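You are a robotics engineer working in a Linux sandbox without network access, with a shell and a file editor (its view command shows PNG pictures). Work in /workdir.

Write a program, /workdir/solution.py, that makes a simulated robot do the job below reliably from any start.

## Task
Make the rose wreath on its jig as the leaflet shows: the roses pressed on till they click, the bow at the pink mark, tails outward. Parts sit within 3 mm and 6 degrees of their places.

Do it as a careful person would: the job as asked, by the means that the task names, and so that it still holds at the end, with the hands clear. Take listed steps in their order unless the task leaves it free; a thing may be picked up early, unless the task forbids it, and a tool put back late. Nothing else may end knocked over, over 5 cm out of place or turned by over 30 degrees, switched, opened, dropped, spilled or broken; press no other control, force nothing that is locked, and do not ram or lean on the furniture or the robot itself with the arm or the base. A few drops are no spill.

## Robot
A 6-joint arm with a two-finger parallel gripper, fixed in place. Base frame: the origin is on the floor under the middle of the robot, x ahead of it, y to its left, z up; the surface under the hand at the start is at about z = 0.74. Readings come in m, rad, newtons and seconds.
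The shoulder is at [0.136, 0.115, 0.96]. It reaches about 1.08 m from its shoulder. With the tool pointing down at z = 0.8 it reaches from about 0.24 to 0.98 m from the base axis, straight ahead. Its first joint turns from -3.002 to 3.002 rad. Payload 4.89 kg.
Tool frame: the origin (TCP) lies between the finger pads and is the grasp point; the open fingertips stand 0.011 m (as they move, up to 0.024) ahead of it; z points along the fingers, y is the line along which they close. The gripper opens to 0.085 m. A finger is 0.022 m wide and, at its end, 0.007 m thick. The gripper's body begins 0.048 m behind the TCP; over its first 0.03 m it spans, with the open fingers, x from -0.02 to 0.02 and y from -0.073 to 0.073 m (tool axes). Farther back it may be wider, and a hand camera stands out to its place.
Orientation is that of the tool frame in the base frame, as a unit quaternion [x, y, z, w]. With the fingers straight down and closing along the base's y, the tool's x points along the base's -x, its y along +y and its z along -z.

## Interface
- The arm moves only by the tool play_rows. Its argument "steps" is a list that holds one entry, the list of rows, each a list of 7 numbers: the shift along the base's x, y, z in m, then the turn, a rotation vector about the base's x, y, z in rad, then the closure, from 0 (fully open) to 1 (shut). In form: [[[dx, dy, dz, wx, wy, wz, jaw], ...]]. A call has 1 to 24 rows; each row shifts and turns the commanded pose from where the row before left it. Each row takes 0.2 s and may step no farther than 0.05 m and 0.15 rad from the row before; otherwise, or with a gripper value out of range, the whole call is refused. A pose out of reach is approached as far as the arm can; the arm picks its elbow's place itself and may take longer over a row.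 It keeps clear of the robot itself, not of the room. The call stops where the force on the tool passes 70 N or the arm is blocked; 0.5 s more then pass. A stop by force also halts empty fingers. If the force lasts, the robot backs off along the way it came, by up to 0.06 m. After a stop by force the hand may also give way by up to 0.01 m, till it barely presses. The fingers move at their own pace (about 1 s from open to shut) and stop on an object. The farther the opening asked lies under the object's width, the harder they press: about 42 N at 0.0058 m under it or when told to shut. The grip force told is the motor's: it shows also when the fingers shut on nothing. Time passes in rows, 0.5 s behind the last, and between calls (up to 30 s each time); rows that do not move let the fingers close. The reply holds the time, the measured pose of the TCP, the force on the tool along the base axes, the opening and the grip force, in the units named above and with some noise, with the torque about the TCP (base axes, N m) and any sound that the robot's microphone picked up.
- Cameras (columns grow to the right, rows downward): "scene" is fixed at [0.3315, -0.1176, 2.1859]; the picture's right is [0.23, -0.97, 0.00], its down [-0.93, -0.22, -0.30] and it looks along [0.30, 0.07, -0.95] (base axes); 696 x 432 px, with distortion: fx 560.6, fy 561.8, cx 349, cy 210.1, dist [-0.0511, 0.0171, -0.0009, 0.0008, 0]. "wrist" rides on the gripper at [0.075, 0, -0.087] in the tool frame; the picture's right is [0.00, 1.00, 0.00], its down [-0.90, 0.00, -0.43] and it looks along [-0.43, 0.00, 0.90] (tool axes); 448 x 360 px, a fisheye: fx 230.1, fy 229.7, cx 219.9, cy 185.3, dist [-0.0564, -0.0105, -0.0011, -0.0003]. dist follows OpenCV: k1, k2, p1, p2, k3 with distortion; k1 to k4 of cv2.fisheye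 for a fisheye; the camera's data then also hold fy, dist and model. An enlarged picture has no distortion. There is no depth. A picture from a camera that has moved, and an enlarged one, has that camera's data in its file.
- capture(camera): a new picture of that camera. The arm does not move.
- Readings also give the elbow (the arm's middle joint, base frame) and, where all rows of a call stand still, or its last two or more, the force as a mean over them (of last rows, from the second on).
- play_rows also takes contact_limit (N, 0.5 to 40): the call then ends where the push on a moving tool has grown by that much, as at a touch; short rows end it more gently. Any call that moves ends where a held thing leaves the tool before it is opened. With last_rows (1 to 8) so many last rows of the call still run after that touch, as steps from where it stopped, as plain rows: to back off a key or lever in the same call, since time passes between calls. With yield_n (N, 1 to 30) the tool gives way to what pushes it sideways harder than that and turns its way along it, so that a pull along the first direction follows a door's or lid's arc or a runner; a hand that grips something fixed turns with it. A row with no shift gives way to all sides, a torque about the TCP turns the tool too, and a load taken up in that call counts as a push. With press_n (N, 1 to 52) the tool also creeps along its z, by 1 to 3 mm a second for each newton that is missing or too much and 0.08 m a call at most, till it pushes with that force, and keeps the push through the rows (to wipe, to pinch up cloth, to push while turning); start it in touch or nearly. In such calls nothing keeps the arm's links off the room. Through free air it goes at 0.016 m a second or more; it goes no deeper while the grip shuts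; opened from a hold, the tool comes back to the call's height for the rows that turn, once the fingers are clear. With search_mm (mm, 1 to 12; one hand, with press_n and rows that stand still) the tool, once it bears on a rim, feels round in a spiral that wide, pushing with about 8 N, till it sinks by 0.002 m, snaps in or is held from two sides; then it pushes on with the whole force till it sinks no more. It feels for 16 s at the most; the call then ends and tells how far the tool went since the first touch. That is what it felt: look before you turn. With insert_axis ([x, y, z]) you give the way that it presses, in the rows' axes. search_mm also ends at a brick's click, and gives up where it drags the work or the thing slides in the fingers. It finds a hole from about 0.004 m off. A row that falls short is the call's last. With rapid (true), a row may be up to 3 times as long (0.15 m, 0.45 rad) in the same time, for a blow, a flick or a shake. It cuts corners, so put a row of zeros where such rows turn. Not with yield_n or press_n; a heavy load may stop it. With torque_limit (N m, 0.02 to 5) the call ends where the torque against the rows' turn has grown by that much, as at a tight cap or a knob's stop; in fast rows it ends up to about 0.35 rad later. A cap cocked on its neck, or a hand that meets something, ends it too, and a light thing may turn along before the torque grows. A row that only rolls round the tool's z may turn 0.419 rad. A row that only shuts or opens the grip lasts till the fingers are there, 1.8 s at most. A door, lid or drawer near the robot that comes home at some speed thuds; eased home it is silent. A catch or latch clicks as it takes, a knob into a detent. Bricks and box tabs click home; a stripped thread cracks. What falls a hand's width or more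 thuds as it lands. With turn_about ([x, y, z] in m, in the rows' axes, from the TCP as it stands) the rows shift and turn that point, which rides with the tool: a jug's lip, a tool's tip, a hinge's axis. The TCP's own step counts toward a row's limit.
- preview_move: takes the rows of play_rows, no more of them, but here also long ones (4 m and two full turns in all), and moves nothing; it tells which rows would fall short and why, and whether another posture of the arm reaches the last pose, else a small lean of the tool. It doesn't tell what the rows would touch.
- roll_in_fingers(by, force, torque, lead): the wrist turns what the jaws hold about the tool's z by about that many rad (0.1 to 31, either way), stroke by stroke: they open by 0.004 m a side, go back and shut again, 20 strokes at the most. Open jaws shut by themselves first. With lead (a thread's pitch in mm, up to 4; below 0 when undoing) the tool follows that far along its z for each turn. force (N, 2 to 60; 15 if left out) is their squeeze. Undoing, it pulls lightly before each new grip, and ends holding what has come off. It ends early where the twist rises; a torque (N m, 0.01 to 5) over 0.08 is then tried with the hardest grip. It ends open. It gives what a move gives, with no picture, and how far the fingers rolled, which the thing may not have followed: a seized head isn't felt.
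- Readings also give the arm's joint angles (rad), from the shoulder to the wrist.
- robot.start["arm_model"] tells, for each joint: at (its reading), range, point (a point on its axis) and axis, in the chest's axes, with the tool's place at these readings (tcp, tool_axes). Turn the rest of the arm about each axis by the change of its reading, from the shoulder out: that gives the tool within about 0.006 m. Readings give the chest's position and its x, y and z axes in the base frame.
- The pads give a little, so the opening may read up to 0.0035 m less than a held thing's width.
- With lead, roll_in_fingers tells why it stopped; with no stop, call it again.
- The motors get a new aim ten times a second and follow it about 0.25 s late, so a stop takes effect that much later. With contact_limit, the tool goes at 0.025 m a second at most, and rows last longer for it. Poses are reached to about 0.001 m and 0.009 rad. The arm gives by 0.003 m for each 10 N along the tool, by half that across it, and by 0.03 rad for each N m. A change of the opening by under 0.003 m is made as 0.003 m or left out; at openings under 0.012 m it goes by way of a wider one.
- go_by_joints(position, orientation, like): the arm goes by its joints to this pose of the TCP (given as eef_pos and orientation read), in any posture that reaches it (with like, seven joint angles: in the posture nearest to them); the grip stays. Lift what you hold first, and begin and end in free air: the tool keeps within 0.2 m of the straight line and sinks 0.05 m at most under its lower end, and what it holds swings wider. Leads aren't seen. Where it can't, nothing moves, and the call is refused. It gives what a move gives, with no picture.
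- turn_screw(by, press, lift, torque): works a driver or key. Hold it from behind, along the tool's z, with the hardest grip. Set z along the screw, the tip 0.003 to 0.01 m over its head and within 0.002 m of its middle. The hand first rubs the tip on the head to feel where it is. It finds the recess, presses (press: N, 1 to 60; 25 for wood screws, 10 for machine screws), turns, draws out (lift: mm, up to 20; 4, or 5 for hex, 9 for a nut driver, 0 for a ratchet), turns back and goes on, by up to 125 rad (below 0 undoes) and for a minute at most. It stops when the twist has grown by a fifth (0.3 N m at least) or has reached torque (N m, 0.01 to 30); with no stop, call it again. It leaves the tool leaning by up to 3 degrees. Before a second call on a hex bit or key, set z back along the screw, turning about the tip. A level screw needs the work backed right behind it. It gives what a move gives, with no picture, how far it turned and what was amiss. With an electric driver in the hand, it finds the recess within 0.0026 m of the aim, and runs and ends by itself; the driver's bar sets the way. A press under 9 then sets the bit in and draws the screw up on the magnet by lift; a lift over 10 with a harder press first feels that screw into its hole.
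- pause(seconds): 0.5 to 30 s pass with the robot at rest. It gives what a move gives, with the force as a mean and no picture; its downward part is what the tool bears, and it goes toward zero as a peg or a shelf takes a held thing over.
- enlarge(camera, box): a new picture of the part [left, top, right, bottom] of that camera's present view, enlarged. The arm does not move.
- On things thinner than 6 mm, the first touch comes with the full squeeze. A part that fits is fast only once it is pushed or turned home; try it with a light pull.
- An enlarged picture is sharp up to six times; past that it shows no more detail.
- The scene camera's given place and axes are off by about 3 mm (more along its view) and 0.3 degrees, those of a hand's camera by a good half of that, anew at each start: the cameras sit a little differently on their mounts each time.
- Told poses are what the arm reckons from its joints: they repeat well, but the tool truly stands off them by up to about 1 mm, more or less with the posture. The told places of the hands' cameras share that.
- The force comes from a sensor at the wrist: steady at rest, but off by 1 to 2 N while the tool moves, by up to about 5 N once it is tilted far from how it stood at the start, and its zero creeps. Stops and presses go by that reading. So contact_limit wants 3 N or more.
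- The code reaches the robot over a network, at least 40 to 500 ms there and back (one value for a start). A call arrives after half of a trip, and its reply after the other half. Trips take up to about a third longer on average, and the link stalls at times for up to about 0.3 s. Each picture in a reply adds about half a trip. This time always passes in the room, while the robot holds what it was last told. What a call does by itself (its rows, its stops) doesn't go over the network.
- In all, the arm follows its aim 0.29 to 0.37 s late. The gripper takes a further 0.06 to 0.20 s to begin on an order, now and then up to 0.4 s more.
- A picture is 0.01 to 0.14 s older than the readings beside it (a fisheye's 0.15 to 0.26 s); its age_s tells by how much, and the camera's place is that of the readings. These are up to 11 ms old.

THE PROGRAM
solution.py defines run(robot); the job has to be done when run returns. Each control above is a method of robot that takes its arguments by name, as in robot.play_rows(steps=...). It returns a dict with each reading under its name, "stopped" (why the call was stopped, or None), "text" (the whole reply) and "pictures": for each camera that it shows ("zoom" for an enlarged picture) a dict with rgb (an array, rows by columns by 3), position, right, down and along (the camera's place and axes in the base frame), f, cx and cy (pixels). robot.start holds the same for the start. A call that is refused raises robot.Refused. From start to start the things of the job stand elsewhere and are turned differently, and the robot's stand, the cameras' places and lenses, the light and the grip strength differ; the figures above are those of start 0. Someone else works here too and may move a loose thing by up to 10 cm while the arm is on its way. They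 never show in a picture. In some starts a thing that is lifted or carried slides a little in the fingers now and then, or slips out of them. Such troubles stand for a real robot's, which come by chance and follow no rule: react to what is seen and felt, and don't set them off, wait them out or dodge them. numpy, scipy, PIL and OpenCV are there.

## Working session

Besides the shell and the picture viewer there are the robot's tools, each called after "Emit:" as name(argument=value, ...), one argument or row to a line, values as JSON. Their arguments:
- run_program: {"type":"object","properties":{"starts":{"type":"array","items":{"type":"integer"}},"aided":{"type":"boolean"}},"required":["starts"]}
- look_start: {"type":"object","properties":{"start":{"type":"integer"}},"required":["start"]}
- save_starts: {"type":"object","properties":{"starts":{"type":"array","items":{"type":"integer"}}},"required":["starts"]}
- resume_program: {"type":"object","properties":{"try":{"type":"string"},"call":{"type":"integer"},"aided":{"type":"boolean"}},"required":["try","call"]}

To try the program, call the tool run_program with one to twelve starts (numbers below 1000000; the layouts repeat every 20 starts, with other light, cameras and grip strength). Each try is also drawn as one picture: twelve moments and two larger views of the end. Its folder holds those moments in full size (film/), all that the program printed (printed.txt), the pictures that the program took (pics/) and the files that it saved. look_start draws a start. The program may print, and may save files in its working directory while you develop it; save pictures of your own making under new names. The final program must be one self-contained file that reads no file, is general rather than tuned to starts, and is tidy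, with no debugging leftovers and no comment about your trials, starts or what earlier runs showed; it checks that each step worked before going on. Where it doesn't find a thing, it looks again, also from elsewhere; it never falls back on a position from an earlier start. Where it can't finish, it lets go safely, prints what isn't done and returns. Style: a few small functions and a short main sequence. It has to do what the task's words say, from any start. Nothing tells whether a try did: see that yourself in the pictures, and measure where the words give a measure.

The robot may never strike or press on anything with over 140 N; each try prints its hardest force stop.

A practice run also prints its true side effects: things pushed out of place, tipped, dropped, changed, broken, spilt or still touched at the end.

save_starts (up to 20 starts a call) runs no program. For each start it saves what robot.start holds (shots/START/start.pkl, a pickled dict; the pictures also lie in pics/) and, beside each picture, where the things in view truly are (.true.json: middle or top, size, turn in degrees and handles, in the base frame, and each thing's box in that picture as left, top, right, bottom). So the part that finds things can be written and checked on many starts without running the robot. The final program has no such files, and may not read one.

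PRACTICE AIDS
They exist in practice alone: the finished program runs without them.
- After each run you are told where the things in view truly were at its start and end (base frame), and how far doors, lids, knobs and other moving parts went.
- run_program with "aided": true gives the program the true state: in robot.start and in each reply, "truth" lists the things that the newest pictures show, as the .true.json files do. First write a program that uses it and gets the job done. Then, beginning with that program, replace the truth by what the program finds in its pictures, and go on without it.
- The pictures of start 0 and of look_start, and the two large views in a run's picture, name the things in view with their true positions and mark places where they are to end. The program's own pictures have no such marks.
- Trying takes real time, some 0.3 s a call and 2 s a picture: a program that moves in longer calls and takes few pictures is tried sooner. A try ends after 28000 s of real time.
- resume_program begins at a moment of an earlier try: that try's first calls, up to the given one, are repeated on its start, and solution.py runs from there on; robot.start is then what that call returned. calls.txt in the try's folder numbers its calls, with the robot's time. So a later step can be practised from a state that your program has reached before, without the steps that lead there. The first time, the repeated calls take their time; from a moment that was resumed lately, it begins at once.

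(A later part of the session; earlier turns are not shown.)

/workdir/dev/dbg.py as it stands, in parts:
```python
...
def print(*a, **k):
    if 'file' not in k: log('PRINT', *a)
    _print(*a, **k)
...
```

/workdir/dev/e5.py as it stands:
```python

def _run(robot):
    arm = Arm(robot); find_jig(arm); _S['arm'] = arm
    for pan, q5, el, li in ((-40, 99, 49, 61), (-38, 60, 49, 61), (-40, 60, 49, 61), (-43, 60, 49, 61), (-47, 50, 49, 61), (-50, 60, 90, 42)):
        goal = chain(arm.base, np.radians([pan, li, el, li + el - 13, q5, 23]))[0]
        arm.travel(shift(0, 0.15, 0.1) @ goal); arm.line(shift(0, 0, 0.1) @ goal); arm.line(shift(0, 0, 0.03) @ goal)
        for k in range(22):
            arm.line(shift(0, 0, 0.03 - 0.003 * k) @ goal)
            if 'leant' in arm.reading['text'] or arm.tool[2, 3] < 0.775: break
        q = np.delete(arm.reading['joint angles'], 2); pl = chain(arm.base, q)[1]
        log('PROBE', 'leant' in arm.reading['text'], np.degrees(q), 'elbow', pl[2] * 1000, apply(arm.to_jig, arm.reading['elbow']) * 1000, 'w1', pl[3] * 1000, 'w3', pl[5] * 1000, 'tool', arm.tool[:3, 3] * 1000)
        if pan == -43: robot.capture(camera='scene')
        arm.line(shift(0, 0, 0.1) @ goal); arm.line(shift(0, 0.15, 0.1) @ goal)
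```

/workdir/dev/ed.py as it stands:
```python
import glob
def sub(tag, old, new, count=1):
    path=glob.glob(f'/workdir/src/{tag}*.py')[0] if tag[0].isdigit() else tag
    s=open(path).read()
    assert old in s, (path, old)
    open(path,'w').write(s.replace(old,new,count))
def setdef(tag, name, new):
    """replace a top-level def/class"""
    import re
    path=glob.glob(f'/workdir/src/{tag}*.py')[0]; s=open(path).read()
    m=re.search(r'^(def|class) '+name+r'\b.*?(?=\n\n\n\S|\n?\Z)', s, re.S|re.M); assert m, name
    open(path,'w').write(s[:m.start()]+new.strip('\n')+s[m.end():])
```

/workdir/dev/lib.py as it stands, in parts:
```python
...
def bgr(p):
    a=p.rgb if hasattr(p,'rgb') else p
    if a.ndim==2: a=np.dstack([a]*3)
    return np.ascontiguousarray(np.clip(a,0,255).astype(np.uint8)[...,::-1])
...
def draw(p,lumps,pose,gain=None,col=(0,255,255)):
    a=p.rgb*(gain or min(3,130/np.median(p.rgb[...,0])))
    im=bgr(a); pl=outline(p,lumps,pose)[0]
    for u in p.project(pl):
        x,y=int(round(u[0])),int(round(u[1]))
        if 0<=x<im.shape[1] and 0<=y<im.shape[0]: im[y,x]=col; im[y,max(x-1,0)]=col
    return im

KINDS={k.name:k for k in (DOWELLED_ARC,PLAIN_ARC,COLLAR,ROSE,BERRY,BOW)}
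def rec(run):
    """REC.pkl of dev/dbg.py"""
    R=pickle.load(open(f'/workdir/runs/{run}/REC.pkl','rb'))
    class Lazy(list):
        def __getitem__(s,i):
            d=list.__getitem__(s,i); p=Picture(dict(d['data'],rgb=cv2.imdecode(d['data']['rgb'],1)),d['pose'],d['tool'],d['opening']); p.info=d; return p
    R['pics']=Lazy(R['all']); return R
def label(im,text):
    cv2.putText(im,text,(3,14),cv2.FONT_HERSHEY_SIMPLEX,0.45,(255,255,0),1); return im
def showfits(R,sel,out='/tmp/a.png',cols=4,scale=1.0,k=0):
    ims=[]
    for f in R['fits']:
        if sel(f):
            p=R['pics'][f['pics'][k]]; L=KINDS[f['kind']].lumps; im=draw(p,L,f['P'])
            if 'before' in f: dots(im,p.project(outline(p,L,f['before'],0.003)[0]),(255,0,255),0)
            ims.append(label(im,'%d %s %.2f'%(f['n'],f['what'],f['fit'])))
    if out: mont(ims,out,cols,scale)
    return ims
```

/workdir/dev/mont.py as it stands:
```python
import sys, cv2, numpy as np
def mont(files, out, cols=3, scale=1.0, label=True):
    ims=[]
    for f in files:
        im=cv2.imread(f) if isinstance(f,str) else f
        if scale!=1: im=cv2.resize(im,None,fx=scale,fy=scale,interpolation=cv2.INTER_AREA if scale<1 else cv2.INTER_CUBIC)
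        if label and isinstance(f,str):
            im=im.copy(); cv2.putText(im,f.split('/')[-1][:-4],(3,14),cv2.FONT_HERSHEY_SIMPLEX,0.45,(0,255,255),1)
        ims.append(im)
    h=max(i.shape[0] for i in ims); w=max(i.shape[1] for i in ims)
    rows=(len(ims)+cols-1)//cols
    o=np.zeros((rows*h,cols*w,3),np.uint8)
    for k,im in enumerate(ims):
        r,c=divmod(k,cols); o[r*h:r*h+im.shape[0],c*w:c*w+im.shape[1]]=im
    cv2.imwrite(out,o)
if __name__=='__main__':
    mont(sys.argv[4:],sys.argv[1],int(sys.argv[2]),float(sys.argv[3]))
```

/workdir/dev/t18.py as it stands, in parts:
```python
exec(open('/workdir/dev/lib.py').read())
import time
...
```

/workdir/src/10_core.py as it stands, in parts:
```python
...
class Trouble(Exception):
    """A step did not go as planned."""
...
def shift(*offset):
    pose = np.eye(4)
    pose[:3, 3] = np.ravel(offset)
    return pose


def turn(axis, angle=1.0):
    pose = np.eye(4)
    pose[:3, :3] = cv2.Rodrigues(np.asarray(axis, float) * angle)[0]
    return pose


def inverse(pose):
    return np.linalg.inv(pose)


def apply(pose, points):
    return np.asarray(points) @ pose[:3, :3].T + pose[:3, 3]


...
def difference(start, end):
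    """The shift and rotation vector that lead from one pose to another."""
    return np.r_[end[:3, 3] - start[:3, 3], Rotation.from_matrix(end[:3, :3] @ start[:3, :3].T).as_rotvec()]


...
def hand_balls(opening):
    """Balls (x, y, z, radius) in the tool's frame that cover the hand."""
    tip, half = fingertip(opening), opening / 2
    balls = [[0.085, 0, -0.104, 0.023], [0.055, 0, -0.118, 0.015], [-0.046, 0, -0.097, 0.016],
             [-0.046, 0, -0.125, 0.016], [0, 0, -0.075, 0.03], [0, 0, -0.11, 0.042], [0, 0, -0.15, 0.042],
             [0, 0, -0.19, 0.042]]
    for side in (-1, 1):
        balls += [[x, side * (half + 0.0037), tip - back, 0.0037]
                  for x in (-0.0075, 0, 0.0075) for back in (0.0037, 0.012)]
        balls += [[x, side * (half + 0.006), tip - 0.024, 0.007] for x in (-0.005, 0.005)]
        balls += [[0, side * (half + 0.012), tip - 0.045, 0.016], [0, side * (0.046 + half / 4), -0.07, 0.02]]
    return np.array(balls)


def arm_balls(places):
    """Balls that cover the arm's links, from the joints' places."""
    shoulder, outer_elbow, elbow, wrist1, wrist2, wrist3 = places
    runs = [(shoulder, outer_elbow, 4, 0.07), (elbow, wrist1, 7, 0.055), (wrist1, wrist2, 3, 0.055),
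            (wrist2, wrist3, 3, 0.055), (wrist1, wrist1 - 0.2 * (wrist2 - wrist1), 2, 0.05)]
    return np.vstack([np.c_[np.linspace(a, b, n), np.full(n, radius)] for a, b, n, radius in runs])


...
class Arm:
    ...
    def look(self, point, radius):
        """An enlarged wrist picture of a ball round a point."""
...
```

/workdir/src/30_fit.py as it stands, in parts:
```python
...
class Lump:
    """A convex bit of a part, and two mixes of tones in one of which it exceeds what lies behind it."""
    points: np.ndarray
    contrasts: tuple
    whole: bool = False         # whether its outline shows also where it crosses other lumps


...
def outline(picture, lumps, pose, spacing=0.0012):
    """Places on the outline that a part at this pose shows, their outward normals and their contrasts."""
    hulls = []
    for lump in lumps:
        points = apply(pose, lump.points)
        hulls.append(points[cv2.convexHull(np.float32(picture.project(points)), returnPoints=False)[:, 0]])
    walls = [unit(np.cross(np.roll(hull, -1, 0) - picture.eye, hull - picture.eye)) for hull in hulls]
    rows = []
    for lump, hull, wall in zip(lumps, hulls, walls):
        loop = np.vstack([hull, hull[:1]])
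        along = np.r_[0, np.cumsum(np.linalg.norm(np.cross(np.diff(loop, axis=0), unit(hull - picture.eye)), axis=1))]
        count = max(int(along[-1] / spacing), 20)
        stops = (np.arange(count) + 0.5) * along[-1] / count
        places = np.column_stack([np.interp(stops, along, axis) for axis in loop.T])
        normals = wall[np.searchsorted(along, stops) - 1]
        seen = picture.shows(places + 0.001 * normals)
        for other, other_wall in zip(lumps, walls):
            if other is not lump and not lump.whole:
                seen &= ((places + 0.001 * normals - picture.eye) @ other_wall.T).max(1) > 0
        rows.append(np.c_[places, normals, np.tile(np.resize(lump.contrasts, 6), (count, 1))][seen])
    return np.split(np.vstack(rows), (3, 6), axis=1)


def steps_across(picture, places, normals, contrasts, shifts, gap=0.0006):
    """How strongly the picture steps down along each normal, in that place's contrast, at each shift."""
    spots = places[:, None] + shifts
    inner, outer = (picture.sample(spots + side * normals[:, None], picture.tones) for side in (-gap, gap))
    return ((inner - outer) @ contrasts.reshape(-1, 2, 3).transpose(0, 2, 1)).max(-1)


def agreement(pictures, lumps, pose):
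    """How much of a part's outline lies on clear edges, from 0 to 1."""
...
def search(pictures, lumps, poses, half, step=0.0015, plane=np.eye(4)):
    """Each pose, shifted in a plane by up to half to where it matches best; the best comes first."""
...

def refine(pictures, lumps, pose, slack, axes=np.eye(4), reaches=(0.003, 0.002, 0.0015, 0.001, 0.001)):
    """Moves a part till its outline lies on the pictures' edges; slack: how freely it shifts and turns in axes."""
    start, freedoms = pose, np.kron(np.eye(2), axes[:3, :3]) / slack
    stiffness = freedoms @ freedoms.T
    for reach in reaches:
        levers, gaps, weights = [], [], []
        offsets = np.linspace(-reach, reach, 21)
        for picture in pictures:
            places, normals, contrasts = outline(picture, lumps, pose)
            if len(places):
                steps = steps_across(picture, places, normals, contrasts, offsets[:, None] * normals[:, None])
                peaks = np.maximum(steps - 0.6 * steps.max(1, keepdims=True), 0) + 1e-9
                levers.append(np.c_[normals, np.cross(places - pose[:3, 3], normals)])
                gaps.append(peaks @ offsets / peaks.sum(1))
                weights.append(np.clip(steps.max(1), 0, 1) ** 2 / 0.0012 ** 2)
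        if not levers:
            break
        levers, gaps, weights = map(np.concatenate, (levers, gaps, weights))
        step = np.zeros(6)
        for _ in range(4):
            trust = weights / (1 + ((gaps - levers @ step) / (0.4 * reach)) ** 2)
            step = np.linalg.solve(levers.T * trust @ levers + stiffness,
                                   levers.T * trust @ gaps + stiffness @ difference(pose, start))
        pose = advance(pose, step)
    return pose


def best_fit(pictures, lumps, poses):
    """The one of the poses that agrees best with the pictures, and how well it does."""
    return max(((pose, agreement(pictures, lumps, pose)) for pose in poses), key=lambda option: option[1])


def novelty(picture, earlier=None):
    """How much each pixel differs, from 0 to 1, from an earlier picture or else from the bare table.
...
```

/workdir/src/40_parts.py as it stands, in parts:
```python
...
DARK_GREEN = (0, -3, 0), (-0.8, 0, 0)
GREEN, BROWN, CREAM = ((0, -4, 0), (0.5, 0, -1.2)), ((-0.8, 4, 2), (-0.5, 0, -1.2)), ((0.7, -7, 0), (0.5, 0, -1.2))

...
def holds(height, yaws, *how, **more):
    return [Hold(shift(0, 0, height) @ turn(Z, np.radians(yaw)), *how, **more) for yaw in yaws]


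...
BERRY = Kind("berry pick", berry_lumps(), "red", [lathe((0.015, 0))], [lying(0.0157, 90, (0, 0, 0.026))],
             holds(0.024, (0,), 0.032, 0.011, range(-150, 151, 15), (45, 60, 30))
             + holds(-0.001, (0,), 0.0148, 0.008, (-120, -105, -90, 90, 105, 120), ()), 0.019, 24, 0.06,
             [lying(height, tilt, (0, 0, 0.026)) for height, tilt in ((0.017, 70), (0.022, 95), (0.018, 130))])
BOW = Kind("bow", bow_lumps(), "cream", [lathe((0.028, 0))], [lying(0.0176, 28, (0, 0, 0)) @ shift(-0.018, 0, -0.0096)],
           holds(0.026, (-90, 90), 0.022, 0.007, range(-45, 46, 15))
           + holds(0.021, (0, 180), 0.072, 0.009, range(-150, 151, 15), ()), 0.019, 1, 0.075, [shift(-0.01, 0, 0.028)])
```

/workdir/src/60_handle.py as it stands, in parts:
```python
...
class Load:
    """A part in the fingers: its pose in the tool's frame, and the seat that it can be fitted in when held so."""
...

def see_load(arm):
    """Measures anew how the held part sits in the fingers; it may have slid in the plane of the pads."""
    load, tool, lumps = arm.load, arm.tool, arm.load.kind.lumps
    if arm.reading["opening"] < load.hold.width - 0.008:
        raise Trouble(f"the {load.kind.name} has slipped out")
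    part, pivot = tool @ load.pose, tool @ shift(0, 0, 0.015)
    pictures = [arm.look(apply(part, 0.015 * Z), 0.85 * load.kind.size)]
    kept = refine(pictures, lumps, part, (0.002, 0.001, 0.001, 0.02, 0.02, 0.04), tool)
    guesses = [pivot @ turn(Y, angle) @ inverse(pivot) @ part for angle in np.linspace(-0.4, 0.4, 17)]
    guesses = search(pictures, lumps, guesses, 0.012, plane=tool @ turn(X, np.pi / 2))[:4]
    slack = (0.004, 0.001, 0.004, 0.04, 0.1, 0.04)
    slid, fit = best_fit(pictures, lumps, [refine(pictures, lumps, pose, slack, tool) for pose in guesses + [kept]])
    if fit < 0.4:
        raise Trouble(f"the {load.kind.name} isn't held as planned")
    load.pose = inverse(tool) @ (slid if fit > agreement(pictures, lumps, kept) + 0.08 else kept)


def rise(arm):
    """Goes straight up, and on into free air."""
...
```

```bash
cd /workdir && cut -c1-230 runs/013_start6/log.txt; ls runs/013_start6/pics
```

```text
  16 t  19    rows {} z 777.4 F [ 0.3 -0.5  0. ] o 85.2 the forearm leant on something, up to 6 N
  16 t  20 PROBE True [-39.9  60.8  49.3  97.3  99.2  23.1] elbow [-462.6 -289.3 1167.4] [-458.  -284.5 1167.1] w1 [-179.2 -524.4 1032.9] w3 [ -18.6 -483.5 1010.8] tool [ -84.5 -480.2  777.4]
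  17 t  20    rows {} z 876.5 F [ 0.8 -0.6 -0.3] o 85.2 the forearm leant on something, up to 6 N
  37 t  44    rows {} z 793.2 F [ 0.8 -0.8  0.2] o 85.2 the forearm leant on something, up to 12 N
  37 t  45 PROBE True [-37.9  61.8  49.4  98.2  60.1  23. ] elbow [-451.6 -281.4 1160.7] [-447.2 -276.6 1160.9] w1 [-162.3 -504.8 1018.9] w3 [  -3.3 -458.2  996.4] tool [  33.  -335.   793.2]
  38 t  45    rows {} z 902.0 F [ 1.1 -1.3 -0.4] o 85.2 the forearm leant on something, up to 12 N
  53 t  64    rows {} z 806.7 F [ 1.5 -0.9 -0.4] o 85.2 the forearm leant on something, up to 7 N
  53 t  65 PROBE True [-40.1  60.9  49.   96.6  59.7  22.8] elbow [-463.2 -290.7 1166.7] [-458.3 -285.5 1166. ] w1 [-180.5 -527.2 1033.3] w3 [ -19.9 -486.8 1010.3] tool [  22.  -362.   806.7]
  54 t  65    rows {} z 905.2 F [ 0.8 -0.8 -0.7] o 85.2 the forearm leant on something, up to 7 N
  68 t  82    rows {} z 809.6 F [ 1.  -0.4  0.1] o 85.2 the forearm leant on something, up to 7 N
  68 t  83 PROBE True [-43.1  60.7  49.   96.5  59.8  22.7] elbow [-476.6 -304.6 1168.1] [-471.2 -299.6 1168. ] w1 [-206.1 -555.8 1036.2] w3 [ -43.6 -523.9 1013.4] tool [   4.5 -402.1  809.6]
  70 t  83    rows {} z 905.6 F [ 1.3 -1.1 -0.3] o 85.2 the forearm leant on something, up to 7 N
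  74 t  91    rows {} z 884.8 F [ 1.4 -1.1  0.1] o 85.2 stops so far: 1, the hardest at 71 N | stopped in row 3: the force on the tool passed its limit at 71 N (the readings are from after the stop); the commanded pose is now the 
  75 t  92    rows {} z 868.5 F [-1.   6.1 14.2] o 85.2 stops so far: 1, the hardest at 71 N
  76 t  93    rows {} z 862.2 F [ 1.1 15.1 34. ] o 85.2 stops so far: 1, the hardest at 71 N
  77 t  94    rows {} z 868.2 F [ 0.5 21.4 41.6] o 85.2 stops so far: 1, the hardest at 71 N
  78 t  95    rows {} z 872.8 F [-0.2  0.7  4. ] o 85.2 stops so far: 2, the hardest at 170 N | stopped in row 1: the force on the tool passed its limit at 170 N (the readings are from after the stop); the commanded pose is now th
  79 t  96    rows {} z 865.6 F [ 0.6 12.1 29.9] o 85.2 stops so far: 2, the hardest at 170 N
  80 t  97    rows {} z 859.5 F [ 0.5 -0.1  0.5] o 85.2 stops so far: 3, the hardest at 170 N | stopped in row 1: the force on the tool passed its limit at 90 N (the readings are from after the stop); the commanded pose is now the
  81 t  98    rows {} z 859.3 F [ 2.  12.2 31.2] o 85.2 stops so far: 3, the hardest at 170 N
  82 t  99    rows {} z 859.6 F [1.3 0.  0.4] o 85.2 stops so far: 4, the hardest at 170 N | stopped in row 1: the force on the tool passed its limit at 79 N (the readings are from after the stop); the commanded pose is now the me
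  83 t 100    rows {} z 860.8 F [ 1.4 -1.3 -0.3] o 85.2 stops so far: 5, the hardest at 170 N | stopped in row 1: the force on the tool passed its limit at 70 N (the readings are from after the stop); the commanded pose is now the
  84 t 101    rows {} z 852.2 F [-1.1  8.7 33.5] o 85.2 stops so far: 5, the hardest at 170 N
  85 t 102    rows {} z 848.9 F [ 0.9 -0.3  0.2] o 85.2 stops so far: 6, the hardest at 170 N | stopped in row 2: the force on the tool passed its limit at 70 N (the readings are from after the stop); the commanded pose is now the
  86 t 104    rows {} z 849.9 F [ 0.9 11.3 41.4] o 85.2 stops so far: 6, the hardest at 170 N
  87 t 105    rows {} z 844.7 F [ 1.1 -0.4  0.3] o 85.2 the wrist leant on something, up to 71 N | hardest press of base, trunk or arm so far: 66 N | stops so far: 7, the hardest at 170 N | stopped in row 2: the force on the tool 
  87 t 106 PROBE True [-45.4  57.6  54.1 105.5  51.6  27.2] elbow [-495.2 -306.9 1187.8] [-490.1 -302.5 1187.9] w1 [-238.4 -565.3 1043.1] w3 [ -73.3 -541.4 1032.3] tool [  17.7 -419.3  844.7]
  88 t 106    rows {} z 845.2 F [3.1 1.9 0.4] o 85.2 the wrist leant on something, up to 75 N | hardest press of base, trunk or arm so far: 68 N | stops so far: 8, the hardest at 170 N | stopped in row 1: the arm was blocked (hand
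  89 t 106    rows {} z 928.3 F [ 1.3 -1.1 -0.6] o 85.2 the wrist leant on something, up to 29 N | hardest press of base, trunk or arm so far: 68 N | stops so far: 8, the hardest at 170 N
  90 t 108    rows {} z 886.1 F [ 1.2 -1.3 -0.2] o 85.2 hardest press of base, trunk or arm so far: 68 N | stops so far: 8, the hardest at 170 N
  91 t 111    rows {} z 886.7 F [ 0.7 -0.5 -0.1] o 85.2 hardest press of base, trunk or arm so far: 68 N | stops so far: 8, the hardest at 170 N
  92 t 113    rows {} z 817.0 F [ 0.5 -0.7  0.3] o 85.2 hardest press of base, trunk or arm so far: 68 N | stops so far: 8, the hardest at 170 N
  93 t 114    rows {} z 816.4 F [ 0.6 -0.5  0.5] o 85.2 hardest press of base, trunk or arm so far: 68 N | stops so far: 8, the hardest at 170 N
  94 t 115    rows {} z 813.4 F [ 0.5 -0.7  0. ] o 85.2 hardest press of base, trunk or arm so far: 68 N | stops so far: 8, the hardest at 170 N
  95 t 116    rows {} z 810.3 F [ 0.7 -0.4 -0.1] o 85.2 hardest press of base, trunk or arm so far: 68 N | stops so far: 8, the hardest at 170 N
  96 t 117    rows {} z 807.7 F [ 0.9 -1.  -0.1] o 85.2 hardest press of base, trunk or arm so far: 68 N | stops so far: 8, the hardest at 170 N
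  97 t 118    rows {} z 804.6 F [ 1.1 -1.   0.1] o 85.2 hardest press of base, trunk or arm so far: 68 N | stops so far: 8, the hardest at 170 N
  98 t 119    rows {} z 801.4 F [ 1.1 -0.5  0.3] o 85.2 hardest press of base, trunk or arm so far: 68 N | stops so far: 8, the hardest at 170 N
  99 t 120    rows {} z 798.3 F [ 1.2 -0.4  0. ] o 85.2 hardest press of base, trunk or arm so far: 68 N | stops so far: 8, the hardest at 170 N
 100 t 121    rows {} z 795.1 F [ 1.1 -1.1 -0.4] o 85.2 hardest press of base, trunk or arm so far: 68 N | stops so far: 8, the hardest at 170 N
 101 t 122    rows {} z 792.6 F [ 1.2 -0.8  0.1] o 85.2 hardest press of base, trunk or arm so far: 68 N | stops so far: 8, the hardest at 170 N
 102 t 123    rows {} z 789.6 F [ 0.6 -0.8  0. ] o 85.2 hardest press of base, trunk or arm so far: 68 N | stops so far: 8, the hardest at 170 N
 103 t 124    rows {} z 786.6 F [ 0.6 -0.8  0.2] o 85.2 hardest press of base, trunk or arm so far: 68 N | stops so far: 8, the hardest at 170 N
 104 t 125    rows {} z 783.4 F [ 1.  -0.9 -0.1] o 85.2 hardest press of base, trunk or arm so far: 68 N | stops so far: 8, the hardest at 170 N
 105 t 126    rows {} z 780.4 F [ 1.1 -0.6 -0.3] o 85.2 hardest press of base, trunk or arm so far: 68 N | stops so far: 8, the hardest at 170 N
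 106 t 127    rows {} z 778.0 F [ 0.9 -0.7 -0.1] o 85.2 the forearm leant on something, up to 7 N | hardest press of base, trunk or arm so far: 68 N | stops so far: 8, the hardest at 170 N
 106 t 128 PROBE True [-50.   42.8  90.2 119.9  59.9  22.8] elbow [-561.8 -273.1 1271.8] [-556.2 -268.9 1272.1] w1 [-376.8 -492.2 1004.6] w3 [-211.5 -480.1  982. ] tool [-149.4 -365.9  778. ]
 107 t 128    rows {} z 886.3 F [ 1.1 -0.6 -0.2] o 85.2 the forearm leant on something, up to 7 N | hardest press of base, trunk or arm so far: 68 N | stops so far: 8, the hardest at 170 N
 108 t 130    rows {} z 886.3 F [ 1.  -0.9 -0.3] o 85.2 hardest press of base, trunk or arm so far: 68 N | stops so far: 8, the hardest at 170 N
 108 t 132 cpu 0
000_scene.json
000_scene.png
000_wrist.json
000_wrist.png
002_zoom.json
002_zoom.png
083_scene.json
083_scene.png
```

```bash
cd /workdir && cat > /tmp/q.py <<'E'
exec(open('/workdir/dev/ed.py').read())
sub('10','''    runs = [(shoulder, outer_elbow, 4, 0.07), (elbow, wrist1, 7, 0.055), (wrist1, wrist2, 3, 0.055),
            (wrist2, wrist3, 3, 0.055), (wrist1, wrist1 - 0.2 * (wrist2 - wrist1), 2, 0.05)]''','''    runs = [(shoulder, outer_elbow, 5, 0.08), (elbow, wrist1, 9, 0.07), (wrist1, wrist2, 4, 0.062),
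            (wrist2, wrist3, 4, 0.058)]''')
sub('10','''[0, 0, -0.11, 0.042], [0, 0, -0.15, 0.042],
             [0, 0, -0.19, 0.042]]''','''[0, 0, -0.11, 0.042], [0, 0, -0.14, 0.046],
             [0, 0, -0.17, 0.048], [0, 0, -0.2, 0.052]]''')
exec(open('/workdir/dev/lib.py').read())
R=rec('011_start6')
ims=showfits(R,lambda f:f['kind']=='bow' and f['what']=='load' and f['n']>740,out=None)
for i,d in enumerate(R['all']):
    if d['n']==685: 
        P=[f for f in R['fits'] if f['n']==682][0]['P']; ims.append(label(draw(R['pics'][i],BOW.lumps,P),'moved?'))
R=rec('011_start14')
f=[f for f in R['fits'] if f['what']=='tumbled'][0]
for i in f['pics']:
    p=R['pics'][i]; ims.append(draw(p,BERRY.lumps,f['P']))
for i in f['pics']:
    p=R['pics'][i]; ims.append(bgr(novelty(p)*255))
mont(ims,'/tmp/a.png',3,0.9)
E
python /tmp/q.py
```

```text
(no output)
```

View /tmp/a.png

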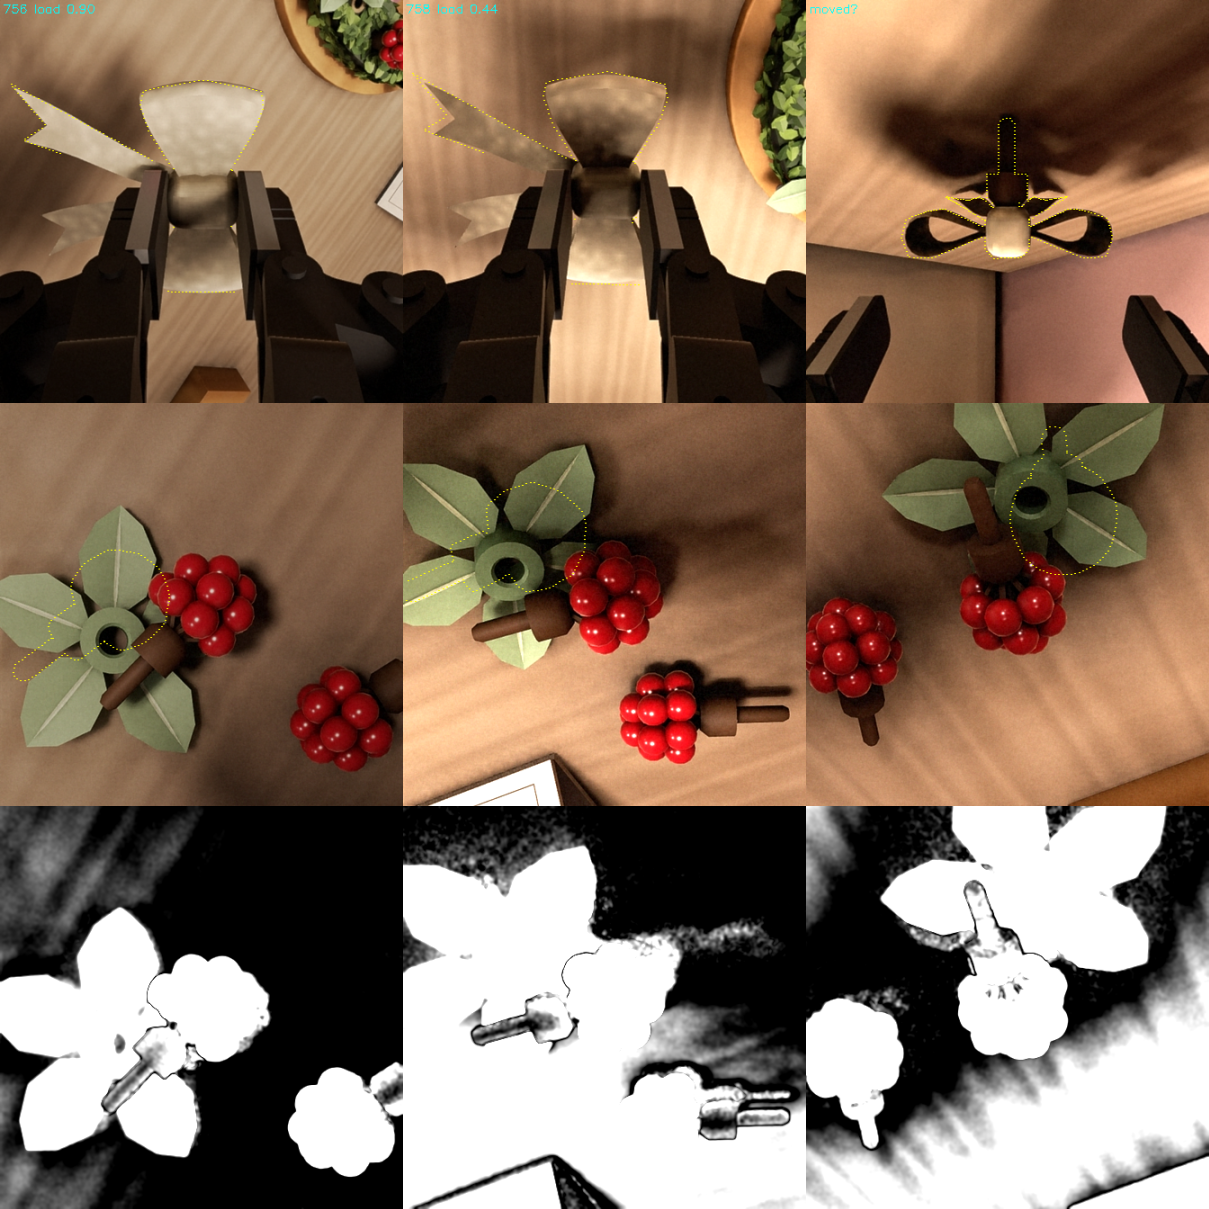

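```bash
cd /workdir && cat > /tmp/q.py <<'E'
exec(open('/workdir/dev/ed.py').read())
sub('30','np.resize(lump.contrasts, 6)','np.resize(lump.contrasts, 9)')
sub('30','contrasts.reshape(-1, 2, 3)','contrasts.reshape(-1, 3, 3)')
sub('30','and two mixes of tones in one','and up to three mixes of tones in one')
exec(open('/workdir/dev/lib.py').read())
import os
opts={'old':((0.7,-7,0),(0.5,0,-1.2)),'3':((0.7,-7,0),(-0.7,-7,0),(0.5,0,-1.2)),'3b':((1,-7,0),(-1,-5,0),(0.5,0,-1.2)),'3c':((1,-5,0),(-1.2,-3,0),(0.5,0,-1.2))}
for run in sorted(os.listdir('runs')):
    if run[:3] not in ('009','010','011'): continue
    R=rec(run)
    for f in R['fits']:
        if f['kind']!='bow' or f['P'] is None: continue
        pics=[R['pics'][i] for i in f['pics']]; P=f.get('before',f['P']); out=[]
        for c in opts.values():
            L=[replace(l,contrasts=c) if l.contrasts is CREAM else l for l in BOW.lumps]
            Q=refine(pics,L,P,(0.002,0.001,0.001,0.02,0.02,0.04),pics[0].tool) if f['what']=='load' else refine(pics,L,P,(0.002,0.002,0.002,0.02,0.02,0.05))
            out.append('%.2f/%.2f d%.1f'%(agreement(pics,L,Q),agreement(pics,L,shift(0.004,0.004,0)@Q),1000*np.linalg.norm((Q-P)[:3,3])))
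        print(run,f['n'],f['what'],' | '.join(out))
E
python /tmp/q.py
```

```text
009_start0 698 match 0.89/0.26 d0.0 | 0.90/0.28 d0.0 | 0.93/0.31 d0.0 | 0.93/0.31 d0.1
009_start0 708 load 0.78/0.10 d0.4 | 0.79/0.13 d0.4 | 0.85/0.16 d0.4 | 0.88/0.18 d0.4
009_start0 711 load 0.63/0.24 d1.0 | 0.71/0.29 d0.9 | 0.74/0.32 d0.9 | 0.73/0.32 d0.8
009_start0 728 seat 0.86/0.22 d0.0 | 0.86/0.29 d0.1 | 0.88/0.33 d0.1 | 0.87/0.33 d0.1
010_start10 529 match 0.77/0.24 d0.0 | 0.80/0.27 d0.0 | 0.84/0.30 d0.0 | 0.82/0.29 d0.0
010_start10 538 load 0.86/0.24 d0.8 | 0.90/0.26 d0.8 | 0.91/0.28 d0.7 | 0.91/0.28 d0.7
010_start10 541 load 0.51/0.25 d0.5 | 0.71/0.30 d0.6 | 0.80/0.34 d0.6 | 0.81/0.31 d0.7
010_start10 557 seat 0.85/0.22 d0.0 | 0.85/0.28 d0.0 | 0.86/0.31 d0.0 | 0.86/0.31 d0.0
010_start2 625 match 0.82/0.30 d0.0 | 0.85/0.35 d0.1 | 0.89/0.38 d0.1 | 0.88/0.38 d0.1
010_start2 635 load 0.52/0.18 d1.7 | 0.65/0.21 d1.6 | 0.65/0.25 d0.9 | 0.66/0.24 d0.6
010_start2 650 match 0.87/0.21 d0.0 | 0.90/0.27 d0.0 | 0.92/0.30 d0.0 | 0.89/0.30 d0.0
010_start2 663 load 0.92/0.13 d0.5 | 0.96/0.18 d0.5 | 0.96/0.20 d0.5 | 0.92/0.21 d0.5
010_start2 665 load 0.62/0.20 d0.9 | 0.88/0.26 d0.9 | 0.89/0.29 d0.9 | 0.86/0.29 d0.9
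010_start2 679 seat 0.90/0.25 d0.0 | 0.90/0.32 d0.1 | 0.91/0.36 d0.0 | 0.91/0.36 d0.0
010_start3 685 match 0.28/0.20 d0.7 | 0.33/0.26 d0.6 | 0.36/0.28 d0.8 | 0.36/0.28 d1.1
010_start3 691 match 0.34/0.17 d0.1 | 0.36/0.23 d0.3 | 0.39/0.26 d0.2 | 0.39/0.26 d0.2
010_start3 699 match 0.27/0.23 d0.3 | 0.32/0.29 d0.6 | 0.34/0.32 d0.6 | 0.34/0.31 d0.5
010_start3 705 match 0.35/0.26 d0.6 | 0.40/0.31 d0.1 | 0.43/0.34 d0.2 | 0.42/0.33 d0.3
010_start3 725 match 0.31/0.23 d0.9 | 0.36/0.28 d1.2 | 0.38/0.30 d1.2 | 0.38/0.30 d1.1
010_start3 734 match 0.43/0.17 d0.1 | 0.46/0.19 d0.1 | 0.48/0.21 d0.1 | 0.46/0.20 d0.1
010_start3 744 match 0.31/0.30 d0.2 | 0.36/0.35 d0.6 | 0.38/0.38 d0.5 | 0.39/0.38 d1.0
010_start3 750 match 0.34/0.27 d0.5 | 0.40/0.33 d1.0 | 0.42/0.36 d1.0 | 0.41/0.36 d0.8
010_start3 773 match 0.88/0.18 d0.0 | 0.89/0.22 d0.0 | 0.91/0.25 d0.0 | 0.90/0.26 d0.0
010_start3 782 load 0.66/0.08 d1.8 | 0.66/0.17 d1.8 | 0.70/0.18 d1.7 | 0.70/0.19 d1.7
010_start3 797 match 0.80/0.17 d0.0 | 0.83/0.22 d0.0 | 0.87/0.25 d0.0 | 0.83/0.26 d0.0
010_start3 806 load 0.91/0.11 d0.9 | 0.92/0.15 d1.0 | 0.94/0.19 d1.0 | 0.90/0.19 d0.9
010_start3 808 load 0.62/0.18 d1.0 | 0.71/0.25 d1.0 | 0.73/0.27 d1.0 | 0.69/0.27 d1.0
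010_start3 822 seat 0.87/0.22 d0.0 | 0.87/0.29 d0.1 | 0.89/0.32 d0.0 | 0.88/0.32 d0.0
010_start6 612 match 0.81/0.19 d0.0 | 0.84/0.22 d0.0 | 0.86/0.24 d0.1 | 0.83/0.24 d0.1
010_start6 625 match 0.79/0.21 d0.0 | 0.82/0.23 d0.1 | 0.84/0.26 d0.1 | 0.82/0.26 d0.1
010_start6 638 match 0.78/0.18 d0.0 | 0.82/0.21 d0.0 | 0.85/0.24 d0.0 | 0.82/0.24 d0.0
010_start6 651 match 0.79/0.19 d0.0 | 0.83/0.22 d0.0 | 0.86/0.24 d0.0 | 0.83/0.24 d0.0
010_start6 663 match 0.81/0.19 d0.0 | 0.84/0.22 d0.0 | 0.86/0.24 d0.0 | 0.83/0.24 d0.1
010_start6 675 match 0.81/0.20 d0.0 | 0.83/0.22 d0.0 | 0.86/0.25 d0.1 | 0.83/0.24 d0.1
010_start6 687 match 0.80/0.20 d0.0 | 0.83/0.22 d0.0 | 0.85/0.24 d0.1 | 0.82/0.24 d0.1
010_start6 699 match 0.80/0.20 d0.0 | 0.83/0.22 d0.1 | 0.85/0.25 d0.1 | 0.83/0.25 d0.2
011_start5 662 match 0.78/0.12 d0.0 | 0.82/0.16 d0.1 | 0.83/0.18 d0.1 | 0.82/0.18 d0.1
011_start5 671 load 0.52/0.13 d0.2 | 0.70/0.19 d0.1 | 0.75/0.21 d0.1 | 0.72/0.20 d0.2
011_start5 686 match 0.86/0.11 d0.0 | 0.89/0.14 d0.0 | 0.92/0.17 d0.0 | 0.89/0.19 d0.0
011_start5 695 load 0.97/0.11 d0.7 | 0.98/0.13 d0.7 | 0.98/0.17 d0.7 | 0.97/0.19 d0.7
011_start5 697 load 0.50/0.07 d0.3 | 0.73/0.10 d0.4 | 0.78/0.13 d0.5 | 0.71/0.13 d0.5
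011_start5 710 seat 0.67/0.22 d0.4 | 0.67/0.27 d0.3 | 0.73/0.30 d0.2 | 0.70/0.30 d0.2
011_start6 682 match 0.80/0.21 d0.0 | 0.83/0.23 d0.0 | 0.85/0.26 d0.1 | 0.82/0.26 d0.1
011_start6 697 match 0.81/0.21 d0.0 | 0.83/0.23 d0.1 | 0.85/0.26 d0.1 | 0.83/0.26 d0.1
011_start6 705 load 0.89/0.12 d0.5 | 0.93/0.15 d0.5 | 0.96/0.19 d0.6 | 0.95/0.19 d0.6
011_start6 720 match 0.87/0.20 d0.0 | 0.88/0.23 d0.0 | 0.90/0.27 d0.0 | 0.87/0.27 d0.0
011_start6 729 load 0.90/0.13 d0.5 | 0.92/0.17 d0.6 | 0.94/0.21 d0.5 | 0.90/0.21 d0.5
011_start6 747 match 0.86/0.21 d0.0 | 0.88/0.25 d0.0 | 0.91/0.29 d0.0 | 0.87/0.29 d0.1
011_start6 756 load 0.90/0.10 d0.3 | 0.93/0.17 d0.3 | 0.96/0.20 d0.3 | 0.92/0.20 d0.3
011_start6 758 load 0.44/0.13 d2.4 | 0.65/0.14 d2.6 | 0.71/0.16 d2.6 | 0.67/0.15 d2.6
011_start6 776 seat 0.60/0.18 d0.5 | 0.60/0.23 d0.4 | 0.66/0.27 d0.5 | 0.63/0.27 d0.5
```

```bash
cd /workdir && cat > /tmp/q.py <<'E'
exec(open('/workdir/dev/ed.py').read())
sub('40','''GREEN, BROWN, CREAM = ((0, -4, 0), (0.5, 0, -1.2)), ((-0.8, 4, 2), (-0.5, 0, -1.2)), ((0.7, -7, 0), (0.5, 0, -1.2))''',
'''GREEN, BROWN = ((0, -4, 0), (0.5, 0, -1.2)), ((-0.8, 4, 2), (-0.5, 0, -1.2))
CREAM = (1, -7, 0), (-1, -5, 0), (0.5, 0, -1.2)''')
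exec(open('/workdir/dev/lib.py').read())
import os
K=np.array([1000]*3+[57.3]*3); np.set_printoptions(precision=1)
for run in sorted(os.listdir('runs')):
    if run[:3] not in ('011',): continue
    R=rec(run); last=None
    for f in R['fits']:
        if f['what']!='load': continue
        pics=[R['pics'][i] for i in f['pics']]; P=f['before']; L=KINDS[f['kind']].lumps; tool=pics[0].tool
        kept=refine(pics,L,P,(0.002,0.001,0.001,0.02,0.02,0.04),tool)
        free=refine(pics,L,kept,(0.01,0.001,0.01,0.04,0.1,0.04),tool,reaches=(0.002,0.0015,0.001,0.001,0.001,0.001))
        d=lambda Q: difference(inverse(tool)@P,inverse(tool)@Q)*K
        if f['kind']=='bow' or np.abs(d(free)[:3]).max()>1.5: print(run,f['n'],f['kind'][:5],'%.2f'%agreement(pics,L,kept),d(kept),'%.2f'%agreement(pics,L,free),d(free))
E
python /tmp/q.py
```

```text
011_start14 51 dowel 0.95 [ 0.1 -0.1 -0.4 -0.  -0.1  0.1] 0.95 [ 1.8 -0.2 -2.2 -0.1  1.2 -0. ]
011_start14 53 dowel 0.97 [ 0.7  0.2 -0.1  0.2  0.2 -0.2] 0.97 [ 2.5  0.2 -2.   0.   1.8 -0.3]
011_start14 406 rose 0.72 [ 0.2  0.2 -0.8  0.   0.1  0.4] 0.71 [ 0.7  0.3 -2.2  0.1  0.9  0.4]
011_start5 54 dowel 0.98 [ 0.3  0.4 -0.6  0.2 -0.1  0. ] 0.98 [ 2.8  0.4 -3.2  0.1  1.7 -0. ]
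011_start5 56 dowel 0.97 [-0.1 -0.4 -0.4 -0.2  0.  -0.1] 0.97 [ 1.6 -0.4 -2.1 -0.3  1.4 -0.1]
011_start5 85 dowel 0.98 [ 0.8 -0.1 -0.1  0.1  0.1  0. ] 0.98 [ 2.2 -0.2 -1.4  0.6  1.2  0.1]
011_start5 290 leaf  0.85 [-0.6 -0.3 -0.2 -1.7  0.2  6.1] 0.97 [-1.9  0.2  0.4 -4.7 -1.9  5.5]
011_start5 606 berry 0.89 [ 1.8 -0.6  0.5 -0.1  0.3  0.5] 0.89 [ 1.4 -0.7  1.7 -0.1  2.4  0.6]
011_start5 635 berry 0.89 [ 0.4 -0.4 -0.3 -0.1  0.2  0.4] 0.91 [ 1.6 -0.4 -2.2 -0.4  0.5  0.7]
011_start5 671 bow 0.75 [ 0.1 -0.1  0.1  0.1  0.9 -0.2] 0.75 [ 0.3 -0.1 -0.1  0.2  1.1 -0.2]
011_start5 695 bow 0.98 [-0.2 -0.5 -0.5 -0.   0.   0.2] 0.98 [ 0.  -0.6 -0.7 -0.   0.2  0.3]
011_start5 697 bow 0.78 [-0.3  0.4  0.1  0.1 -0.3  0.1] 0.78 [-0.5  0.4  0.2  0.  -0.6  0. ]
011_start6 54 dowel 0.97 [-0.  -0.2 -0.4 -0.1 -0.   0.1] 0.97 [ 1.5 -0.2 -2.  -0.2  1.2 -0.1]
011_start6 86 dowel 0.96 [ 0.5  0.3 -0.4  0.2 -0.2  0.2] 0.97 [ 2.   0.2 -1.9  0.7  1.   0.3]
011_start6 88 dowel 0.94 [ 0.3 -0.4 -0.2 -0.1 -0.   0.2] 0.94 [ 1.6 -0.5 -1.5  0.3  1.1  0.3]
011_start6 126 plain 0.87 [ 0.2 -0.2  2.5  0.3  1.4 -0.6] 0.92 [-0.4  0.2  4.7 -0.3  0.7 -0.2]
011_start6 223 leaf  0.99 [-1.3 -0.4  0.8  0.   0.2  0.2] 0.99 [-1.6 -0.4  1.3  0.1  0.   0.3]
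011_start6 396 rose 0.98 [-0.3  0.2  0.   0.2 -0.6  0. ] 0.98 [-1.9  0.   0.8  0.6 -2.4  0.1]
011_start6 510 rose 0.72 [-1.5 -0.2 -1.3  0.  -0.4 -0.6] 0.76 [-0.6 -0.4 -2.5 -0.1 -1.3 -1. ]
011_start6 535 rose 0.58 [-0.2  0.1  0.7 -0.   0.2  0.2] 0.57 [-1.6 -0.   3.9 -0.1  0.8  0.2]
011_start6 635 berry 0.67 [-0.3 -0.3  0.1 -0.1  0.  -0.7] 0.71 [-1.3 -0.4  3.2 -0.1 -0.2 -0.5]
011_start6 705 bow 0.96 [ 0.2  0.4  0.4 -0.  -0.3  0.1] 0.96 [ 0.   0.4  0.6 -0.  -0.2  0.1]
011_start6 729 bow 0.94 [ 0.  -0.5  0.  -0.1 -0.2  0.1] 0.94 [-0.3 -0.8  0.3  0.2 -0.6  0.3]
011_start6 756 bow 0.96 [-0.2 -0.3 -0.  -0.3 -0.1  0. ] 0.96 [-0.2 -0.3 -0.  -0.4 -0.1  0. ]
011_start6 758 bow 0.71 [ 2.   0.3  1.6 -0.1  0.3  0.7] 0.76 [-0.3  0.7  4.5  0.1 -1.5 -0. ]
```

```bash
cd /workdir && cat > /tmp/q.py <<'E'
exec(open('/workdir/dev/ed.py').read())
sub('30','''def refine(pictures, lumps, pose, slack, axes=np.eye(4), reaches=(0.003, 0.002, 0.0015, 0.001, 0.001)):
    """Moves a part till its outline lies on the pictures' edges; slack: how freely it shifts and turns in axes."""
    start, freedoms = pose, np.kron(np.eye(2), axes[:3, :3]) / slack
''','''def refine(pictures, lumps, pose, slack, axes=np.eye(4), anchor=None, reaches=(0.003, 0.002, 0.0015, 0.001, 0.001)):
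    """Moves a part till its outline lies on the pictures' edges.

    slack tells how freely it shifts and turns, in the given axes, away from the anchor or the first pose.
    """
    anchor, freedoms = pose if anchor is None else anchor, np.kron(np.eye(2), axes[:3, :3]) / slack
''')
sub('30','difference(pose, start))','difference(pose, anchor))')
setdef('60','see_load','''
def see_load(arm):
    """Measures anew how the held part sits in the fingers; it may have slid between the pads, likeliest downward."""
    load, tool, lumps = arm.load, arm.tool, arm.load.kind.lumps
    if arm.reading["opening"] < load.hold.width - 0.008:
        raise Trouble(f"the {load.kind.name} has slipped out")
    part, pivot = tool @ load.pose, tool @ shift(0, 0, 0.015)
    pictures = [arm.look(apply(part, 0.015 * Z), 0.85 * load.kind.size)]
    kept = refine(pictures, lumps, part, (0.002, 0.001, 0.001, 0.02, 0.02, 0.04), tool)
    guesses = [pivot @ turn(Y, angle) @ inverse(pivot) @ part for angle in np.linspace(-0.4, 0.4, 17)]
    guesses = search(pictures, lumps, guesses, 0.012, plane=tool @ turn(X, np.pi / 2))[:4] + [kept]
    plumb, slack = tool @ turn(Y, np.arctan2(tool[2, 0], tool[2, 2])), (0.001, 0.001, 0.005, 0.02, 0.1, 0.04)
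    slid, fit = best_fit(pictures, lumps, [refine(pictures, lumps, pose, slack, plumb, part) for pose in guesses])
    if fit < 0.4:
        raise Trouble(f"the {load.kind.name} isn't held as planned")
    firm = np.linalg.norm((kept - part)[:3, 3]) < 0.002 and agreement(pictures, lumps, kept) > fit - 0.06
    load.pose = inverse(tool) @ (kept if firm else slid)
''')
exec(open('/workdir/dev/lib.py').read())
import os
K=np.array([1000]*3+[57.3]*3); np.set_printoptions(precision=1)
class A: pass
for run in sorted(os.listdir('runs')):
    if run[:3] not in ('011',): continue
    R=rec(run); last=None
    for f in R['fits']:
        if f['what']!='load': continue
        p=R['pics'][f['pics'][0]]; k=KINDS[f['kind']]
        a=A(); a.tool=p.tool; a.reading={'opening':1}; a.look=lambda *x:p; before=inverse(p.tool)@f['before']; a.load=Load(k,k.holds[0],before,0)
        see_load(a); d=difference(before,a.load.pose)*K
        if np.abs(d[:3]).max()>1.2 or np.abs(d[3:]).max()>2: print(run,f['n'],f['kind'][:5],'%.2f'%agreement([p],k.lumps,p.tool@a.load.pose),d)
E
python /tmp/q.py; grep -A9 '^ 126 ' runs/011_start6/log.txt | cut -c1-150; grep -B3 -A9 '^ 290 ' runs/011_start5/log.txt | cut -c1-150
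```

```text
011_start14 194 leaf  0.97 [-1.1 -0.3 -0.6  2.   0.5 -3.3]
011_start14 257 leaf  1.00 [-0.3 -0.2  0.2 -0.2  0.1 -2.6]
011_start14 338 leaf  0.95 [-0.5  0.2 -1.7 -0.1 -3.8  0.1]
011_start5 290 leaf  0.85 [-0.6 -0.3 -0.2 -1.7  0.2  6.1]
011_start5 361 leaf  1.00 [-0.4 -0.5  0.7 -0.2  0.2 -2.4]
011_start5 606 berry 0.89 [ 1.3 -0.7  1.3 -0.2 -0.8  0.4]
011_start6 126 plain 0.92 [-0.3  0.2  4.6 -0.3  0.8 -0.2]
011_start6 223 leaf  0.99 [-1.3 -0.4  0.8  0.   0.2  0.2]
011_start6 331 leaf  0.98 [-0.   0.7  0.6  0.   0.2  2.2]
011_start6 510 rose 0.72 [-1.5 -0.2 -1.3  0.  -0.4 -0.6]
011_start6 535 rose 0.64 [-0.6  0.1  2.8 -0.   3.   0.4]
011_start6 758 bow 0.76 [-0.1  0.7  4.2  0.1 -1.3  0. ]
 126 t 237   load o 39.2 fit 0.57 -> 0.87 [ 0.2 -0.2  2.5  0.3  1.4 -0.6]
 126 t 237      true in hand [-0.3 14.6 21.7] yaw 180.0 tilt 0 tool yaw -0
 129 t 241    rows {'contact_limit': 6} z 790.5 F [ 0.1 -0.3 -0.4] o 39.2 
 130 t 247    rows {'contact_limit': 6} z 784.8 F [ 0.4 -0.4  0.9] o 39.2 stopped in row 9: the force on the tool changed by as much as was asked; the
 130 t 249   lowered True [0.1 0.2 3.  0.1 0.1 0.2]
 140 t 269 SEATED plain arc fit 0.61 [ 0.4 -0.4  0.5  0.4  0.  -0.5]
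 148 t 286 match plain arc (5.3 -268.3 740.2) yaw 3 tilt 0 fit 0.97
 148 t 286 plan cost 0.34
 148 t 286 pick plain arc direct w39 l0 lean 0 q [-26.  53.  68. 121.  90.  62.]
 153 t 294    rows {'contact_limit': 6} z 768.9 F [ 0.2 -0.8  0.2] o 57.2 
 157 t 303   load o 39.2 fit 0.89 -> 0.90 [ 0.   0.3  0.   0.2 -0.   0.1]
 277 t 522 plan cost 1.60
 277 t 522 pick leaf collar STAGE w21 l36 lean 36 q [-34.  80.  29. 144.  82. -11.]
 286 t 530    rows {'contact_limit': 6} z 770.3 F [1.2 1.2 3.5] o 39.2 
 290 t 539   load o 21.2 fit 0.45 -> 0.97 [-2.3  0.4  1.2 -5.3 -2.   5.1]
 290 t 539      true in hand [11.1  3.2 21.8] yaw 106.0 tilt 8 tool yaw 70
 293 t 548    rows {'contact_limit': 4} z 770.8 F [1.2 2.2 1.4] o 21.2 stopped in row 13: the force on the tool changed by as much as was asked; the c
 305 t 573 match leaf collar (-232.0 -118.4 740.1) yaw 28 tilt 0 fit 0.98
 305 t 573 plan cost 0.23
 305 t 573 pick leaf collar direct w21 l0 lean 0 q [-40.  26. 121. 147.  90. -32.]
 308 t 578 PRINT Trying again: the leaf collar has moved.
 319 t 596 match leaf collar (-299.3 -132.7 740.2) yaw 26 tilt 1 fit 0.98
 319 t 596 plan cost 0.23
 319 t 596 pick leaf collar direct w21 l0 lean 1 q [-47.  22. 130. 151.  90.  18.]
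 324 t 604    rows {'contact_limit': 6} z 769.7 F [0.1 0.4 0.7] o 38.3 stopped in row 12: the force on the tool changed by as much as was asked; the c
```

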